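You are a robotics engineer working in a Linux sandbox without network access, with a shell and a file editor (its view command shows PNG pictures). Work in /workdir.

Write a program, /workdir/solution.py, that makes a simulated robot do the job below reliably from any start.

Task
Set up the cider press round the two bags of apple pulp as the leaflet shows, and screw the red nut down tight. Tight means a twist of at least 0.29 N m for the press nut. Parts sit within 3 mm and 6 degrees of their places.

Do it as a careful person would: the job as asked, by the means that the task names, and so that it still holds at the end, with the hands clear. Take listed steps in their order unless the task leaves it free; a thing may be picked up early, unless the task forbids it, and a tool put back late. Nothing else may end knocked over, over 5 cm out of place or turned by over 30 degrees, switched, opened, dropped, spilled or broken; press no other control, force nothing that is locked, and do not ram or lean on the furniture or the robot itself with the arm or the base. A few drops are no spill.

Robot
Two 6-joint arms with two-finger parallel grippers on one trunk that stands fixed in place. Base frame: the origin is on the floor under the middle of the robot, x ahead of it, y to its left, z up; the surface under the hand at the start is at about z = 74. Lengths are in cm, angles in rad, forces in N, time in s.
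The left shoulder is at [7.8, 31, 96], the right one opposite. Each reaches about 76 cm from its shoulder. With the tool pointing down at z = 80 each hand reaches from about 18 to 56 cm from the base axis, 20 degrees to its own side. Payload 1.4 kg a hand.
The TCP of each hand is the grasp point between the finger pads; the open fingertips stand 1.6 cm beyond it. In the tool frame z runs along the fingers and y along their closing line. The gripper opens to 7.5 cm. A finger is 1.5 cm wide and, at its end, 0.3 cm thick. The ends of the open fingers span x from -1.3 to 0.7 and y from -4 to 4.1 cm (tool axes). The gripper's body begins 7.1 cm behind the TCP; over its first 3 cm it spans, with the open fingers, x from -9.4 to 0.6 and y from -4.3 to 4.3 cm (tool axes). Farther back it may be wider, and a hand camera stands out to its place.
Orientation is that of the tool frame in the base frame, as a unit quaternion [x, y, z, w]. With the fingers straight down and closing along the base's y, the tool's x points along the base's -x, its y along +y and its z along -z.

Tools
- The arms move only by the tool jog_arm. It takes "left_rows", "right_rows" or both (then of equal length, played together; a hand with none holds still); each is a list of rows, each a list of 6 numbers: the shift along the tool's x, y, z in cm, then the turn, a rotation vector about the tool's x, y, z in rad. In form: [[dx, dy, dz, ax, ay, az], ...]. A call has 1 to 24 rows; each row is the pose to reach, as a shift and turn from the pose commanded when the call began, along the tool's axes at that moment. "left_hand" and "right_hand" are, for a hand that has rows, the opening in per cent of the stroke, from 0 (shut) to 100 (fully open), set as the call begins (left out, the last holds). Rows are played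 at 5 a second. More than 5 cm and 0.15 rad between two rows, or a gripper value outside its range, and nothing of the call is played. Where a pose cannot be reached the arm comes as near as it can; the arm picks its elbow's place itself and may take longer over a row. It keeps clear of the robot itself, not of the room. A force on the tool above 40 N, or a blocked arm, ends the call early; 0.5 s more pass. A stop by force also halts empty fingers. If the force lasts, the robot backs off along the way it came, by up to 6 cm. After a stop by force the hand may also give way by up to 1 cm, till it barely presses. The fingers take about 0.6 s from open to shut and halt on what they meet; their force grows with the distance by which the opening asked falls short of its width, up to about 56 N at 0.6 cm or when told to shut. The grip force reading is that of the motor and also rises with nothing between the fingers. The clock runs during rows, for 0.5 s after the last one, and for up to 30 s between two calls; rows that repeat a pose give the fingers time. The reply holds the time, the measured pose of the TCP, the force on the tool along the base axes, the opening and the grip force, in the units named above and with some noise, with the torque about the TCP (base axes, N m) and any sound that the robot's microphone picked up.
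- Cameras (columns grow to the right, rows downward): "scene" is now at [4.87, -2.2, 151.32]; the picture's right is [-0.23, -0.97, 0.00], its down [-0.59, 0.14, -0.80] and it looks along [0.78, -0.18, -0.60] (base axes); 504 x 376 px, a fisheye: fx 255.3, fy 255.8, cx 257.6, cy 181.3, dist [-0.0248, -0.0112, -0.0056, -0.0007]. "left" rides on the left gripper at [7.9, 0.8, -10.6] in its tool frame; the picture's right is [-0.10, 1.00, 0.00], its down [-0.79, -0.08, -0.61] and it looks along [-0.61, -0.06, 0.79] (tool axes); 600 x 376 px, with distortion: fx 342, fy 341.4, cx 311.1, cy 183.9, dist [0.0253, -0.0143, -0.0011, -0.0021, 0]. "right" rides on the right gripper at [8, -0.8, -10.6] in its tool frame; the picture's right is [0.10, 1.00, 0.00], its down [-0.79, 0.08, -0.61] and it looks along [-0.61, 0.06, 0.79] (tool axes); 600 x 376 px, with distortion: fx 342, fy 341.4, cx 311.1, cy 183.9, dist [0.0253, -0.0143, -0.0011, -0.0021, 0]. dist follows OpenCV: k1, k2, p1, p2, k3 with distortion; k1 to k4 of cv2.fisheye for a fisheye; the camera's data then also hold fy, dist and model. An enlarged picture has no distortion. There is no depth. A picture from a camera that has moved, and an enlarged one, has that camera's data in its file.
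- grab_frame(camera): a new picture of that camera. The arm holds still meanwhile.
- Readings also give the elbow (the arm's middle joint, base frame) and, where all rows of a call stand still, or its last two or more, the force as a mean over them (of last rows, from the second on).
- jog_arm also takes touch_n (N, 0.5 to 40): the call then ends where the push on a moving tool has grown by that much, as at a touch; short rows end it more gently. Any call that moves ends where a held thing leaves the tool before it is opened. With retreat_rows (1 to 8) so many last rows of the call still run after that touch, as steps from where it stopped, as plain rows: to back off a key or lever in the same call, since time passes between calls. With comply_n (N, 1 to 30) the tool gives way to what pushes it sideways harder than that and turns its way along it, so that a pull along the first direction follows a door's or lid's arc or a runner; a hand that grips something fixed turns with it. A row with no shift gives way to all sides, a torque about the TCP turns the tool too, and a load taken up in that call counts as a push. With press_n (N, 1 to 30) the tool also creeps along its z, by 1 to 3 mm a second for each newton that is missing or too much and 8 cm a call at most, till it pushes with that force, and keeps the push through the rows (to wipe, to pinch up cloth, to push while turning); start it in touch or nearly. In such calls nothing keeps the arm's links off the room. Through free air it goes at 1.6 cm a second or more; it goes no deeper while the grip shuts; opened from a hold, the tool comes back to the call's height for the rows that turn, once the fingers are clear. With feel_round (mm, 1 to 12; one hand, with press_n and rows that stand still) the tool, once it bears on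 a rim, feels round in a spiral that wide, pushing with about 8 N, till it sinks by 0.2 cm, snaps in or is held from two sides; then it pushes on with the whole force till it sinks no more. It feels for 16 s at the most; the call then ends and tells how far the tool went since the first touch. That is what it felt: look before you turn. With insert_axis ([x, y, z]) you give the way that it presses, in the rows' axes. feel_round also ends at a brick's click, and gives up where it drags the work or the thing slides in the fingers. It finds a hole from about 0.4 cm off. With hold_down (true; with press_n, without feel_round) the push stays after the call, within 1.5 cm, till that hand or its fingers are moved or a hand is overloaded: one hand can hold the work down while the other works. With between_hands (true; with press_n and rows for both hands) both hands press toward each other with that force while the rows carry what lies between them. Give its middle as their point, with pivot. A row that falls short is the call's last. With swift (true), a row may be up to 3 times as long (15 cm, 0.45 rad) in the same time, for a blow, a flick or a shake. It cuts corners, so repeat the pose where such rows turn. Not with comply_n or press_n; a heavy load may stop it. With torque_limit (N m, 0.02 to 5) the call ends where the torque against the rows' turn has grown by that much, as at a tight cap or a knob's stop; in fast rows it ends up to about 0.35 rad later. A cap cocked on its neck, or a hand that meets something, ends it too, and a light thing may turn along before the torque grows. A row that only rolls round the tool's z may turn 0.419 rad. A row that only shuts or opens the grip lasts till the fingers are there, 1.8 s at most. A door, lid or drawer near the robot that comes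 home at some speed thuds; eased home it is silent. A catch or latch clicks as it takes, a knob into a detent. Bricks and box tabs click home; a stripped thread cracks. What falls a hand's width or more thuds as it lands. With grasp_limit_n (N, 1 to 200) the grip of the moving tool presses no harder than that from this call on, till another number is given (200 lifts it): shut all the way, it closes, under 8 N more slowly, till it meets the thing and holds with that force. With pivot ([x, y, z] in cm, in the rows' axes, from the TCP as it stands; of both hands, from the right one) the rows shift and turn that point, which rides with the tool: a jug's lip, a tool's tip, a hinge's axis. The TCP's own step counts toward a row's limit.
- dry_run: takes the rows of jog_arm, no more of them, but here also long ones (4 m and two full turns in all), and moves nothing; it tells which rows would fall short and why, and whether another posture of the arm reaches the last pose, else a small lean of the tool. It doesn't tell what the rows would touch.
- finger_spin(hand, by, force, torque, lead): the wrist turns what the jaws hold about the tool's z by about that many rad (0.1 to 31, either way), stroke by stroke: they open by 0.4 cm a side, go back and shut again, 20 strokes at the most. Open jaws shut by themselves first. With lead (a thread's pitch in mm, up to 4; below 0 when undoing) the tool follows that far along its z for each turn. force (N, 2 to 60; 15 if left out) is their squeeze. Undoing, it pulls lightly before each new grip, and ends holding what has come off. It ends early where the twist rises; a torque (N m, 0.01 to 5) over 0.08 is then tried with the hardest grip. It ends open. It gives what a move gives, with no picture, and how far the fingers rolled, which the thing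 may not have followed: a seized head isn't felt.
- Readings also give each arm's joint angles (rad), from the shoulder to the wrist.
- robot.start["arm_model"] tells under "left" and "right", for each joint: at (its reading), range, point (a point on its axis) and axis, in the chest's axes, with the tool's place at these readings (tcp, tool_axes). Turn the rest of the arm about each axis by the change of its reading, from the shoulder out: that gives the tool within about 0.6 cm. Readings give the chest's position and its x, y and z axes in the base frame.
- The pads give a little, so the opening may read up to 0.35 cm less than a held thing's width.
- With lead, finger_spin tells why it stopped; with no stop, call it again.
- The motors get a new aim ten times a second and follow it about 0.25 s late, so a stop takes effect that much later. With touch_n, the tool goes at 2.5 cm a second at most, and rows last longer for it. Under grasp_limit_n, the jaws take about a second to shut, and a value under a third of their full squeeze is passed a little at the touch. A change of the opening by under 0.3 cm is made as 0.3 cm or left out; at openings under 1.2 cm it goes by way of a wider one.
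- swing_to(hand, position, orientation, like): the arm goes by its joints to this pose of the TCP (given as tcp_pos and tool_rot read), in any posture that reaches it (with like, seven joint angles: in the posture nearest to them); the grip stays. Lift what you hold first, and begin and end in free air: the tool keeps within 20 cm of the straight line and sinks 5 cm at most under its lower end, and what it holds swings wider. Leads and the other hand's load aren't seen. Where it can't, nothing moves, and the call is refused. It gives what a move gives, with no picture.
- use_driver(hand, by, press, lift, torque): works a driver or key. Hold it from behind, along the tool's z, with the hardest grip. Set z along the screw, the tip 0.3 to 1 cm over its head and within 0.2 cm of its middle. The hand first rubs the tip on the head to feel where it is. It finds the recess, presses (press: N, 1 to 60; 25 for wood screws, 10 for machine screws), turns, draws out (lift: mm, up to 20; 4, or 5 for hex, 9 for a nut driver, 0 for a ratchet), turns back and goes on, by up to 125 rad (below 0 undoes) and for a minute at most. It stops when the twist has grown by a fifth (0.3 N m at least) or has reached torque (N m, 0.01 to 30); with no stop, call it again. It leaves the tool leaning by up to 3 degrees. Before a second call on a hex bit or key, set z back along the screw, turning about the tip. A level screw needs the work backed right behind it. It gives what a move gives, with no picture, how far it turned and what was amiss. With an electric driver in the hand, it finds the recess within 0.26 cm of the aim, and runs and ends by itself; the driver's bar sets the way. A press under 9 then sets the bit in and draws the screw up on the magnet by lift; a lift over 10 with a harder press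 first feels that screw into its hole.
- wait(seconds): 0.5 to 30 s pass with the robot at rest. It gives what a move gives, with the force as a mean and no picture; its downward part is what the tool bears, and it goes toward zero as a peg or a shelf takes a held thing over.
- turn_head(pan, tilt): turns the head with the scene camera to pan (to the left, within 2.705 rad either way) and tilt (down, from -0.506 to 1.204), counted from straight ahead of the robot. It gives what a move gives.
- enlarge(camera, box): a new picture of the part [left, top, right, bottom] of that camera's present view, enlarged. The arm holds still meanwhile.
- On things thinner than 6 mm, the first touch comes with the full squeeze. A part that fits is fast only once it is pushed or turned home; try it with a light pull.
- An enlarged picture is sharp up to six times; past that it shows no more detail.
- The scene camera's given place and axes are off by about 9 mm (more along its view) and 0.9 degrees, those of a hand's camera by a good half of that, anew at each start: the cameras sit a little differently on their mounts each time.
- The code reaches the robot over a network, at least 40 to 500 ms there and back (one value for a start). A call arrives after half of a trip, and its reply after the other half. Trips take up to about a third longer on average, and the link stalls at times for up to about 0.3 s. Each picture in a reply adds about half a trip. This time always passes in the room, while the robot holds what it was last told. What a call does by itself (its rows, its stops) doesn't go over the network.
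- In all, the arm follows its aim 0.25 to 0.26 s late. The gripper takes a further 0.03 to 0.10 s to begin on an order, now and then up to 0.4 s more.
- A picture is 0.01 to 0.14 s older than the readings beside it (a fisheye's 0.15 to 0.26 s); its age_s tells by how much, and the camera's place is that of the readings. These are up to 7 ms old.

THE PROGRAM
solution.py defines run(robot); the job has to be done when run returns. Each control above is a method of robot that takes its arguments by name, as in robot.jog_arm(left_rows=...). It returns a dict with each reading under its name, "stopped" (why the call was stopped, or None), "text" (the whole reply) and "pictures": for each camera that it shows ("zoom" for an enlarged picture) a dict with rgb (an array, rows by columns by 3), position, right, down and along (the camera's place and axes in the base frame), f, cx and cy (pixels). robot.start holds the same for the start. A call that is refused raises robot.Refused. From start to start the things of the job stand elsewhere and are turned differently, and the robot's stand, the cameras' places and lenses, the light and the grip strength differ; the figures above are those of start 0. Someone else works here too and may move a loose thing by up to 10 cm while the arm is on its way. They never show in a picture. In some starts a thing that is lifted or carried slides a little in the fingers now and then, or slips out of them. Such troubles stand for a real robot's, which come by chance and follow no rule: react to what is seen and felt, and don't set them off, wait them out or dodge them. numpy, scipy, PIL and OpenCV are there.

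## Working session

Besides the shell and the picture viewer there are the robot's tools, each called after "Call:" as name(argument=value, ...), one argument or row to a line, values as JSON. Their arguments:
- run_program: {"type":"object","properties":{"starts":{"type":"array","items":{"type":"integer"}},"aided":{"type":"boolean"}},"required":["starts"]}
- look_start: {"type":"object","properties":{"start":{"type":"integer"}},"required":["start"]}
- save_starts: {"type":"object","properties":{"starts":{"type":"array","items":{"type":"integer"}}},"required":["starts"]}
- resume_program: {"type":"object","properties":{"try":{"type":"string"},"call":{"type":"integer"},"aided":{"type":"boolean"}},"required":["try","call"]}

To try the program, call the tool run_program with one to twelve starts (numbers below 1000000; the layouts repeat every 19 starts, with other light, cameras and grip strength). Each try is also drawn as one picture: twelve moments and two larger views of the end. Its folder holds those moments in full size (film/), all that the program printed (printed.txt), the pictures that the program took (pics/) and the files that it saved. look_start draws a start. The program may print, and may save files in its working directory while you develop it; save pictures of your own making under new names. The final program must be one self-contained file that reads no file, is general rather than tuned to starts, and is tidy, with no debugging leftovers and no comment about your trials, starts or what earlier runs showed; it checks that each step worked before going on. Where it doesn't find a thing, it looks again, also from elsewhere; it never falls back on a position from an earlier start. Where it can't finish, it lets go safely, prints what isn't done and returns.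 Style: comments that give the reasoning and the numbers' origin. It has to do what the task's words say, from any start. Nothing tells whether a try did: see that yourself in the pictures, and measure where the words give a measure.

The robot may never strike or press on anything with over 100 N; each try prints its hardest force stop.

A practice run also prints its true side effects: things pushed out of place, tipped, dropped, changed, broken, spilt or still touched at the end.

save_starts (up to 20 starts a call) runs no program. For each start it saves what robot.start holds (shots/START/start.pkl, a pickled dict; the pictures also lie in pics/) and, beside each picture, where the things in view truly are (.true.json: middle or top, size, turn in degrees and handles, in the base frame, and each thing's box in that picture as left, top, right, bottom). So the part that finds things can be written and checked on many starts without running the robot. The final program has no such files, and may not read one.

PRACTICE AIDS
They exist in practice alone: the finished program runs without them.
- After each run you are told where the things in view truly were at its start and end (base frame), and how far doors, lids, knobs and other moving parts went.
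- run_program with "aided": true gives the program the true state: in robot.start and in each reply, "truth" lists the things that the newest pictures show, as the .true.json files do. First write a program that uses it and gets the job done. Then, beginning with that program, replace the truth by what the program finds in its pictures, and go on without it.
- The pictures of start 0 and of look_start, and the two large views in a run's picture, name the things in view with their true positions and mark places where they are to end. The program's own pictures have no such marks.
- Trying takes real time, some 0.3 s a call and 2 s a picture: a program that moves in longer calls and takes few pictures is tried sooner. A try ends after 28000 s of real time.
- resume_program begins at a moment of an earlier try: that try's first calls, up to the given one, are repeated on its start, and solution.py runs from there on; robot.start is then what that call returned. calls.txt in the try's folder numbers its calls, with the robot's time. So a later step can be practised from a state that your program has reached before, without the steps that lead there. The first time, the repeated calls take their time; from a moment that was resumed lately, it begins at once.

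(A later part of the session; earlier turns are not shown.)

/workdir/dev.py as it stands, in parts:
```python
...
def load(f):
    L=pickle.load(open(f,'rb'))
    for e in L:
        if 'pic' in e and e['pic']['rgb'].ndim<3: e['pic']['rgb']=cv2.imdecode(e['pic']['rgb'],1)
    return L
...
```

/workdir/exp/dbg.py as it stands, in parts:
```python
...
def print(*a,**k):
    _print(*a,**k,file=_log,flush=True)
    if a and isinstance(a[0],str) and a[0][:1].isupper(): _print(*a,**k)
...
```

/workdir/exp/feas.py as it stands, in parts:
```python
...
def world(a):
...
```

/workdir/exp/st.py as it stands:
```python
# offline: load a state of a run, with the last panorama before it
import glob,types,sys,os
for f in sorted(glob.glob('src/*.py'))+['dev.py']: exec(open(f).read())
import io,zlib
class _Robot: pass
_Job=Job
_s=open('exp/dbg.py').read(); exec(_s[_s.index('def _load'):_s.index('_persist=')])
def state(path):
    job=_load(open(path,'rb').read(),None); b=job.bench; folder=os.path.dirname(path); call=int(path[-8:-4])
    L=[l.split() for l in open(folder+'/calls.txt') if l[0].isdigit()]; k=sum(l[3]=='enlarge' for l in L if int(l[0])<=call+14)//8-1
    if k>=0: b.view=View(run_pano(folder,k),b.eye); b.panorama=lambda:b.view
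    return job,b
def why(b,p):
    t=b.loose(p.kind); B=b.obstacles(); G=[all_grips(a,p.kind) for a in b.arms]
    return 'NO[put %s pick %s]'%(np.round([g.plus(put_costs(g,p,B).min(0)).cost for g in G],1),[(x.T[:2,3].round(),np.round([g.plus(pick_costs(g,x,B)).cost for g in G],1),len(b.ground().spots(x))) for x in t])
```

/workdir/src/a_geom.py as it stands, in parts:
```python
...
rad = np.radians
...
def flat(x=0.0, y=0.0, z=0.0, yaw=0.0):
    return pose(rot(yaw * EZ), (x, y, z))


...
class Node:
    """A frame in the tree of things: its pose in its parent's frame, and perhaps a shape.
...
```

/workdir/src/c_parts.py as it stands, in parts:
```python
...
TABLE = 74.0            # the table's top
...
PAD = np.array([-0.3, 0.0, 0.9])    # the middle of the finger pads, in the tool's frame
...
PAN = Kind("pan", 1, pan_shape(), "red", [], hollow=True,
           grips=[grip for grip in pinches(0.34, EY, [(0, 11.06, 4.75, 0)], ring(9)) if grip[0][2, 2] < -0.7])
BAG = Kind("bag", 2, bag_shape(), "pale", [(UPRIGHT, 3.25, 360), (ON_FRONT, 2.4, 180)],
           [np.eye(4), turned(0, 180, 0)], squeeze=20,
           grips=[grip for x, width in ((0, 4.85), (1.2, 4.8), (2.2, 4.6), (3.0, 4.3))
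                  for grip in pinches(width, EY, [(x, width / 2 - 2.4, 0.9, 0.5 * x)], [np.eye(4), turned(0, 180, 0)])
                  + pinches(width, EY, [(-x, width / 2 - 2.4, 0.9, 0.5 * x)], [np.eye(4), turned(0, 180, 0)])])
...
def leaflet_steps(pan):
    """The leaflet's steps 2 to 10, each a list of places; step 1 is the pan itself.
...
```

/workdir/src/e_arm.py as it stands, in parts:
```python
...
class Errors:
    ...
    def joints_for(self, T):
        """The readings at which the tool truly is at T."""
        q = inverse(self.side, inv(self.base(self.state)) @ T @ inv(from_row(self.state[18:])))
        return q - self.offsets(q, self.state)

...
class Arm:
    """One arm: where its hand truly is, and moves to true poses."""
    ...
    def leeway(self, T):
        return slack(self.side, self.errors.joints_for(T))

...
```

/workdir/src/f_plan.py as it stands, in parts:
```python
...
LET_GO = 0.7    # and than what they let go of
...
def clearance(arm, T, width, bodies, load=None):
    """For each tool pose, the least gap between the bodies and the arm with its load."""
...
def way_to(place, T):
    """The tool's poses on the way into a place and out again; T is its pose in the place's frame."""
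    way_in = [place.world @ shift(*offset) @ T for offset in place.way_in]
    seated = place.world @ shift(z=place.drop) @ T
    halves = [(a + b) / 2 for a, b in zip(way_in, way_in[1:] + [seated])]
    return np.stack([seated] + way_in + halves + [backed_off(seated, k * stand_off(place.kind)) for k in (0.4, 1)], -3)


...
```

```bash
cd /workdir && export OMP_NUM_THREADS=1 OPENBLAS_NUM_THREADS=1 && python3 - <<'E'
exec(open('exp/st.py').read())
rb=types.SimpleNamespace(start=pickle.load(open('shots/0/start.pkl','rb'))); arm=Arm(rb,'left')
pan=Node(flat(46,0,TABLE,rad(-90)),kind=PAN); far,near=leaflet_steps(pan)[0]; other=Node(far.T,pan,kind=BAG)
for name,p,B in (('far',far,[pan]),('near',near,[pan,other])):
  for g,w in zip(BAG.grips,BAG.widths):
    T=p.world@g
    if T[2,2]<-0.6 and w<4.7 and (T@np.r_[PAD,1])[2]>81 and (T@np.r_[PAD,1])[1]>0:
        W=way_to(p,g); q=arm.errors.joints_for(W)
        print(name,'y %.1f cam_y %.1f lean %.0f'%((T@np.r_[PAD,1])[1],T[1,0],np.degrees(np.arcsin(T[1,2]))),'%.2f'%arm.leeway(W).min(),q[0].round(1),clearance(arm,W,w+LET_GO,B).round(1))
E
```

```text
far y 2.2 cam_y 1.0 lean 0 -0.34 [ 0.6  1.4  0.2  1.5  1.6 -0.9] [-2.1 -1.2 -2.1 -1.8 -2.1 -2.1 -1.4]
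far y 2.2 cam_y 1.0 lean 12 -0.34 [ 0.7  1.4  0.2  1.6  1.7 -0.9] [-2.2 -1.2 -2.2 -1.9 -2.2 -2.4 -1.3]
far y 2.2 cam_y 0.9 lean 24 -0.34 [ 0.7  1.5  0.2  1.7  1.9 -0.8] [-1.5 -1.1 -1.5 -1.9 -1.5 -1.3 -1.3]
far y 2.2 cam_y 0.8 lean 36 -0.41 [ 0.8  1.5  0.2  1.9  2.  -0.7] [-1.3 -0.7 -1.3 -1.2 -1.3 -1.4 -0.9]
far y 2.2 cam_y 0.7 lean 48 -0.55 [ 0.8  1.6  0.2  2.   2.1 -0.6] [-1.4 -0.3 -1.4 -0.9 -1.4 -1.  -0.6]
far y 2.2 cam_y 0.7 lean -48 0.71 [ 0.4  0.8  1.5  0.5  0.8 -1. ] [-0.6  0.4 -0.5 -0.2 -0.6  0.2  2.7]
far y 2.2 cam_y 0.8 lean -36 0.51 [ 0.4  0.9  1.3  0.7  1.  -1. ] [-2.  -0.8 -1.5 -1.4 -1.5 -1.4  0.6]
far y 2.2 cam_y 0.9 lean -24 0.23 [ 0.5  0.9  1.1  0.9  1.2 -1. ] [-2.3 -1.1 -1.5 -1.9 -2.3 -1.7 -0.9]
far y 2.2 cam_y 1.0 lean -12 -0.34 [ 0.6  1.1  0.7  1.2  1.4 -1. ] [-1.9 -1.2 -1.9 -1.8 -1.9 -2.  -1.3]
far y 2.2 cam_y -1.0 lean 0 -0.01 [0.5 1.  0.9 1.2 1.6 2.1] [-0.3  0.  -0.3 -0.2 -0.3 -0.3 -0. ]
far y 2.2 cam_y -1.0 lean 12 -0.34 [0.6 1.2 0.5 1.5 1.7 2.1] [-2.  -1.1 -2.  -1.6 -2.  -2.3 -1.5]
far y 2.2 cam_y -0.9 lean 24 -0.34 [0.6 1.4 0.2 1.8 1.9 2.2] [-2.2 -1.2 -2.2 -2.  -2.2 -2.4 -1.4]
far y 2.2 cam_y -0.8 lean 36 -0.47 [0.7 1.4 0.2 1.9 2.  2.4] [-2.5 -1.1 -2.5 -1.9 -2.5 -2.  -1.4]
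far y 2.2 cam_y -0.7 lean 48 -0.62 [0.7 1.5 0.2 2.1 2.2 2.5] [-2.3 -1.2 -1.8 -1.7 -2.1 -1.7 -1.3]
far y 2.2 cam_y -0.7 lean -48 0.09 [0.3 0.9 1.6 0.4 0.8 2. ] [-0.3  1.5  0.5  0.9  0.5  1.4  2.7]
far y 2.2 cam_y -0.8 lean -36 0.10 [0.3 0.9 1.5 0.6 1.  2. ] [0.5 1.5 0.5 0.9 0.5 1.1 2.1]
far y 2.2 cam_y -0.9 lean -24 0.08 [0.4 0.9 1.3 0.8 1.2 2. ] [0.5 1.5 0.5 0.9 0.5 0.9 1.6]
far y 2.2 cam_y -1.0 lean -12 0.04 [0.4 0.9 1.2 1.  1.4 2. ] [0.6 1.3 0.6 1.  0.6 0.8 1.1]
far y 3.0 cam_y 1.0 lean 0 -0.34 [ 0.6  1.4  0.2  1.5  1.6 -0.9] [-2.3 -1.2 -2.3 -2.  -2.3 -2.3 -1.5]
far y 3.0 cam_y 1.0 lean 12 -0.34 [ 0.7  1.4  0.2  1.6  1.7 -0.9] [-2.2 -1.2 -2.2 -1.9 -2.2 -2.  -1.4]
far y 3.0 cam_y 0.9 lean 24 -0.34 [ 0.7  1.5  0.2  1.7  1.9 -0.8] [-2.1 -1.2 -2.1 -1.8 -2.1 -1.6 -1.3]
far y 3.0 cam_y 0.8 lean 36 -0.41 [ 0.8  1.5  0.2  1.9  2.  -0.7] [-1.3 -1.1 -1.3 -1.6 -1.3 -1.3 -1.2]
far y 3.0 cam_y 0.7 lean 48 -0.55 [ 0.8  1.6  0.2  2.   2.1 -0.6] [-1.3 -0.7 -1.3 -1.2 -1.3 -1.4 -0.8]
far y 3.0 cam_y 0.7 lean -48 0.73 [ 0.4  0.8  1.5  0.5  0.8 -1. ] [0.1 1.  0.2 0.4 0.1 1.  3. ]
far y 3.0 cam_y 0.8 lean -36 0.55 [ 0.4  0.8  1.3  0.7  1.  -1.1] [-1.5 -0.4 -1.3 -1.1 -1.5 -1.2  1.4]
far y 3.0 cam_y 0.9 lean -24 0.29 [ 0.5  0.9  1.1  0.9  1.2 -1. ] [-2.1 -1.1 -1.5 -1.9 -2.1 -1.5 -0.6]
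far y 3.0 cam_y 1.0 lean -12 -0.34 [ 0.6  1.1  0.8  1.1  1.4 -1. ] [-2.5 -1.1 -2.2 -1.8 -2.5 -2.3 -1.3]
far y 3.0 cam_y -1.0 lean 0 0.00 [0.5 1.  1.  1.2 1.6 2.1] [0.5 0.8 0.5 0.6 0.5 0.5 0.8]
far y 3.0 cam_y -1.0 lean 12 -0.34 [0.6 1.2 0.6 1.5 1.7 2.1] [-1.2 -0.6 -1.2 -1.1 -1.2 -1.5 -1. ]
far y 3.0 cam_y -0.9 lean 24 -0.34 [0.6 1.4 0.2 1.8 1.9 2.2] [-2.3 -1.2 -2.3 -1.9 -2.3 -1.9 -1.5]
far y 3.0 cam_y -0.8 lean 36 -0.47 [0.7 1.4 0.2 1.9 2.1 2.3] [-2.  -1.1 -2.  -1.9 -2.  -2.5 -1.3]
far y 3.0 cam_y -0.7 lean 48 -0.62 [0.7 1.5 0.2 2.1 2.2 2.5] [-2.5 -1.2 -2.2 -1.8 -2.5 -1.7 -1.3]
far y 3.0 cam_y -0.7 lean -48 0.12 [0.3 0.9 1.6 0.4 0.8 1.9] [0.2 2.  1.3 1.6 1.  2.2 3. ]
far y 3.0 cam_y -0.8 lean -36 0.12 [0.3 0.9 1.5 0.6 1.  1.9] [1.3 2.  1.3 1.5 1.3 1.9 2.9]
far y 3.0 cam_y -0.9 lean -24 0.10 [0.4 0.9 1.4 0.8 1.2 2. ] [1.3 2.  1.3 1.6 1.3 1.7 2.4]
far y 3.0 cam_y -1.0 lean -12 0.06 [0.4 0.9 1.2 0.9 1.4 2. ] [1.3 2.1 1.3 1.6 1.3 1.5 1.9]
near y 2.2 cam_y -1.0 lean 0 -0.10 [0.6 0.8 1.4 1.  1.6 2.1] [-0.3  0.  -0.3 -0.2 -0.3 -0.3 -0. ]
near y 2.2 cam_y -1.0 lean -12 -0.04 [0.5 0.7 1.6 0.8 1.4 2.1] [0.4 1.3 0.6 1.  0.6 0.8 1.1]
near y 2.2 cam_y -0.9 lean -24 0.00 [0.4 0.7 1.7 0.6 1.2 2. ] [0.  1.5 0.5 0.9 0.4 0.9 1.6]
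near y 2.2 cam_y -0.8 lean -36 0.03 [0.4 0.7 1.9 0.4 1.  2. ] [-0.1  1.5  0.4  0.9  0.3  0.6  2.1]
near y 2.2 cam_y -0.7 lean -48 0.02 [0.3 0.7 1.9 0.2 0.8 2. ] [-0.3  1.5  0.3  0.9 -0.   0.4  2.3]
near y 2.2 cam_y -0.7 lean 48 -0.67 [0.8 1.5 0.2 2.1 2.1 2.6] [-2.3 -1.2 -1.8 -1.7 -2.1 -1.7 -1.3]
near y 2.2 cam_y -0.8 lean 36 -0.52 [0.8 1.4 0.2 2.  2.  2.4] [-2.5 -1.1 -2.5 -1.9 -2.5 -2.  -1.4]
near y 2.2 cam_y -0.9 lean 24 -0.30 [0.7 1.1 0.8 1.5 1.9 2.3] [-2.2 -1.2 -2.2 -2.  -2.2 -2.4 -1.4]
near y 2.2 cam_y -1.0 lean 12 -0.18 [0.6 0.9 1.2 1.2 1.7 2.2] [-2.  -1.1 -2.  -1.6 -2.  -2.3 -1.5]
near y 2.2 cam_y 1.0 lean 0 0.19 [ 0.7  1.   1.   1.2  1.6 -0.9] [-2.1 -1.2 -2.1 -1.8 -2.1 -2.1 -1.4]
near y 2.2 cam_y 1.0 lean -12 0.46 [ 0.7  0.8  1.3  0.9  1.4 -0.9] [-1.9 -1.2 -1.9 -1.8 -1.9 -2.  -1.3]
near y 2.2 cam_y 0.9 lean -24 0.67 [ 0.6  0.7  1.5  0.7  1.2 -0.9] [-2.3 -1.1 -1.5 -1.9 -2.3 -1.7 -0.9]
near y 2.2 cam_y 0.8 lean -36 0.87 [ 0.5  0.6  1.7  0.5  1.  -1. ] [-2.  -0.8 -1.5 -1.4 -1.5 -1.4  0.6]
near y 2.2 cam_y 0.7 lean -48 0.78 [ 0.4  0.6  1.8  0.3  0.8 -1. ] [-0.6  0.4 -0.5 -0.2 -0.6  0.2  2.2]
near y 2.2 cam_y 0.7 lean 48 -0.59 [ 0.9  1.6  0.2  2.   2.1 -0.5] [-1.4 -0.3 -1.4 -0.9 -1.4 -1.  -0.6]
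near y 2.2 cam_y 0.8 lean 36 -0.45 [ 0.8  1.5  0.2  1.9  2.  -0.6] [-1.3 -0.7 -1.3 -1.2 -1.3 -1.4 -0.9]
near y 2.2 cam_y 0.9 lean 24 -0.34 [ 0.8  1.4  0.2  1.8  1.9 -0.7] [-1.5 -1.1 -1.5 -1.9 -1.5 -1.3 -1.3]
near y 2.2 cam_y 1.0 lean 12 -0.34 [ 0.8  1.2  0.6  1.5  1.7 -0.8] [-2.2 -1.2 -2.2 -1.9 -2.2 -2.4 -1.3]
near y 3.0 cam_y -1.0 lean 0 -0.09 [0.6 0.7 1.4 1.  1.6 2.1] [0.5 0.8 0.5 0.6 0.5 0.5 0.8]
near y 3.0 cam_y -1.0 lean -12 -0.02 [0.5 0.7 1.6 0.8 1.4 2.1] [0.4 2.1 1.2 1.6 0.8 1.2 1.9]
near y 3.0 cam_y -0.9 lean -24 0.03 [0.4 0.6 1.8 0.6 1.2 2. ] [0.2 2.  1.  1.6 0.5 0.9 2.4]
near y 3.0 cam_y -0.8 lean -36 0.05 [0.3 0.7 1.9 0.4 1.  2. ] [0.  2.  0.6 1.3 0.4 0.7 2.8]
near y 3.0 cam_y -0.7 lean -48 0.04 [0.3 0.7 1.9 0.2 0.8 2. ] [-0.   1.6  0.5  1.1  0.3  0.6  2.4]
near y 3.0 cam_y -0.7 lean 48 -0.67 [0.8 1.5 0.2 2.1 2.1 2.6] [-2.5 -1.2 -2.2 -1.8 -2.5 -1.7 -1.3]
near y 3.0 cam_y -0.8 lean 36 -0.52 [0.7 1.4 0.2 2.  2.  2.4] [-2.  -1.1 -2.  -1.9 -2.  -2.5 -1.3]
near y 3.0 cam_y -0.9 lean 24 -0.27 [0.7 1.  0.9 1.5 1.9 2.3] [-2.3 -1.2 -2.3 -1.9 -2.3 -1.9 -1.5]
near y 3.0 cam_y -1.0 lean 12 -0.17 [0.6 0.9 1.2 1.2 1.7 2.2] [-1.2 -0.6 -1.2 -1.1 -1.2 -1.5 -1. ]
near y 3.0 cam_y 1.0 lean 0 0.21 [ 0.7  1.   1.1  1.1  1.6 -0.9] [-2.3 -1.2 -2.3 -2.  -2.3 -2.3 -1.5]
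near y 3.0 cam_y 1.0 lean -12 0.46 [ 0.6  0.8  1.3  0.9  1.4 -0.9] [-2.5 -1.1 -2.2 -1.8 -2.5 -2.3 -1.3]
near y 3.0 cam_y 0.9 lean -24 0.67 [ 0.6  0.7  1.5  0.7  1.2 -1. ] [-2.1 -1.1 -1.5 -1.9 -2.1 -1.5 -0.6]
near y 3.0 cam_y 0.8 lean -36 0.87 [ 0.5  0.6  1.7  0.5  1.  -1. ] [-1.5 -0.4 -1.3 -1.1 -1.5 -1.2  1.4]
near y 3.0 cam_y 0.7 lean -48 0.77 [ 0.4  0.6  1.8  0.3  0.8 -1. ] [-0.   1.   0.2  0.4  0.1  0.9  2.2]
near y 3.0 cam_y 0.7 lean 48 -0.58 [ 0.9  1.6  0.2  2.   2.1 -0.5] [-1.3 -0.7 -1.3 -1.2 -1.3 -1.4 -0.8]
near y 3.0 cam_y 0.8 lean 36 -0.45 [ 0.8  1.5  0.2  1.9  2.  -0.6] [-1.3 -1.1 -1.3 -1.6 -1.3 -1.3 -1.2]
near y 3.0 cam_y 0.9 lean 24 -0.34 [ 0.8  1.4  0.2  1.8  1.9 -0.7] [-2.1 -1.2 -2.1 -1.8 -2.1 -1.6 -1.3]
near y 3.0 cam_y 1.0 lean 12 -0.34 [ 0.8  1.2  0.7  1.4  1.7 -0.8] [-2.2 -1.2 -2.2 -1.9 -2.2 -2.  -1.4]
```

```bash
cd /workdir && wc -l src/* && ls runs | tail -20 && cat build.py
```

```text
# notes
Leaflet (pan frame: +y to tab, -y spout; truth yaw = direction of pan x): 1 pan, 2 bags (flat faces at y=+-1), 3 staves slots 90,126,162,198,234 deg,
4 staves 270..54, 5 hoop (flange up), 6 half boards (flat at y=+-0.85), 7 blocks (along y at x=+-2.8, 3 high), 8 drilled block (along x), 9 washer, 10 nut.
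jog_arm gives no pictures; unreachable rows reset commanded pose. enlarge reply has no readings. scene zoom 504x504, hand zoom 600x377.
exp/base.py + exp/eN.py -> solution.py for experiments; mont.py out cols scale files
exp/kin.py: analytic fk/ik verified. enlarge box must be inside the picture. runs/006_start4/log.pkl = calibration set (scene zooms + hand pics of the pan).
Robot's base plate (z~88, x<~14) hides near strip & must be avoided. Keep prints short (run_program echoes them).
calib sets now runs/007_start{4,9}/log.pkl (load() in exp/base.py; files >40MB get lost at restarts). Two starts in one run_program call run in parallel.
   303 src/a_geom.py
   289 src/b_view.py
   215 src/c_parts.py
   324 src/d_survey.py
   280 src/e_arm.py
   262 src/f_plan.py
   173 src/g_bench.py
   236 src/h_work.py
    98 src/i_job.py
  2180 total
012_start22
013_start22
014_start22
014_start32
014_start35
014_start37
015_start17
016_start17
017_start22
018_start12
018_start22
019_start12
019_start22
020_start1
020_start12
020_start6
021_start12
022_start6
023_start3
023_start5
import glob,sys,base64
s=''.join(open(f).read() for f in sorted(glob.glob('src/*.py')))
for f in sys.argv[1:]:
    s+='\n\n'+(open(f).read() if f.endswith('.py') else '_STATE=%r; _CALL=%d\n'%(base64.b64encode(open(f,'rb').read()),int(f[-8:-4])))
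open('solution.py','w').write(s); compile(s,'solution.py','exec'); print(len(s.splitlines()),'lines')
```

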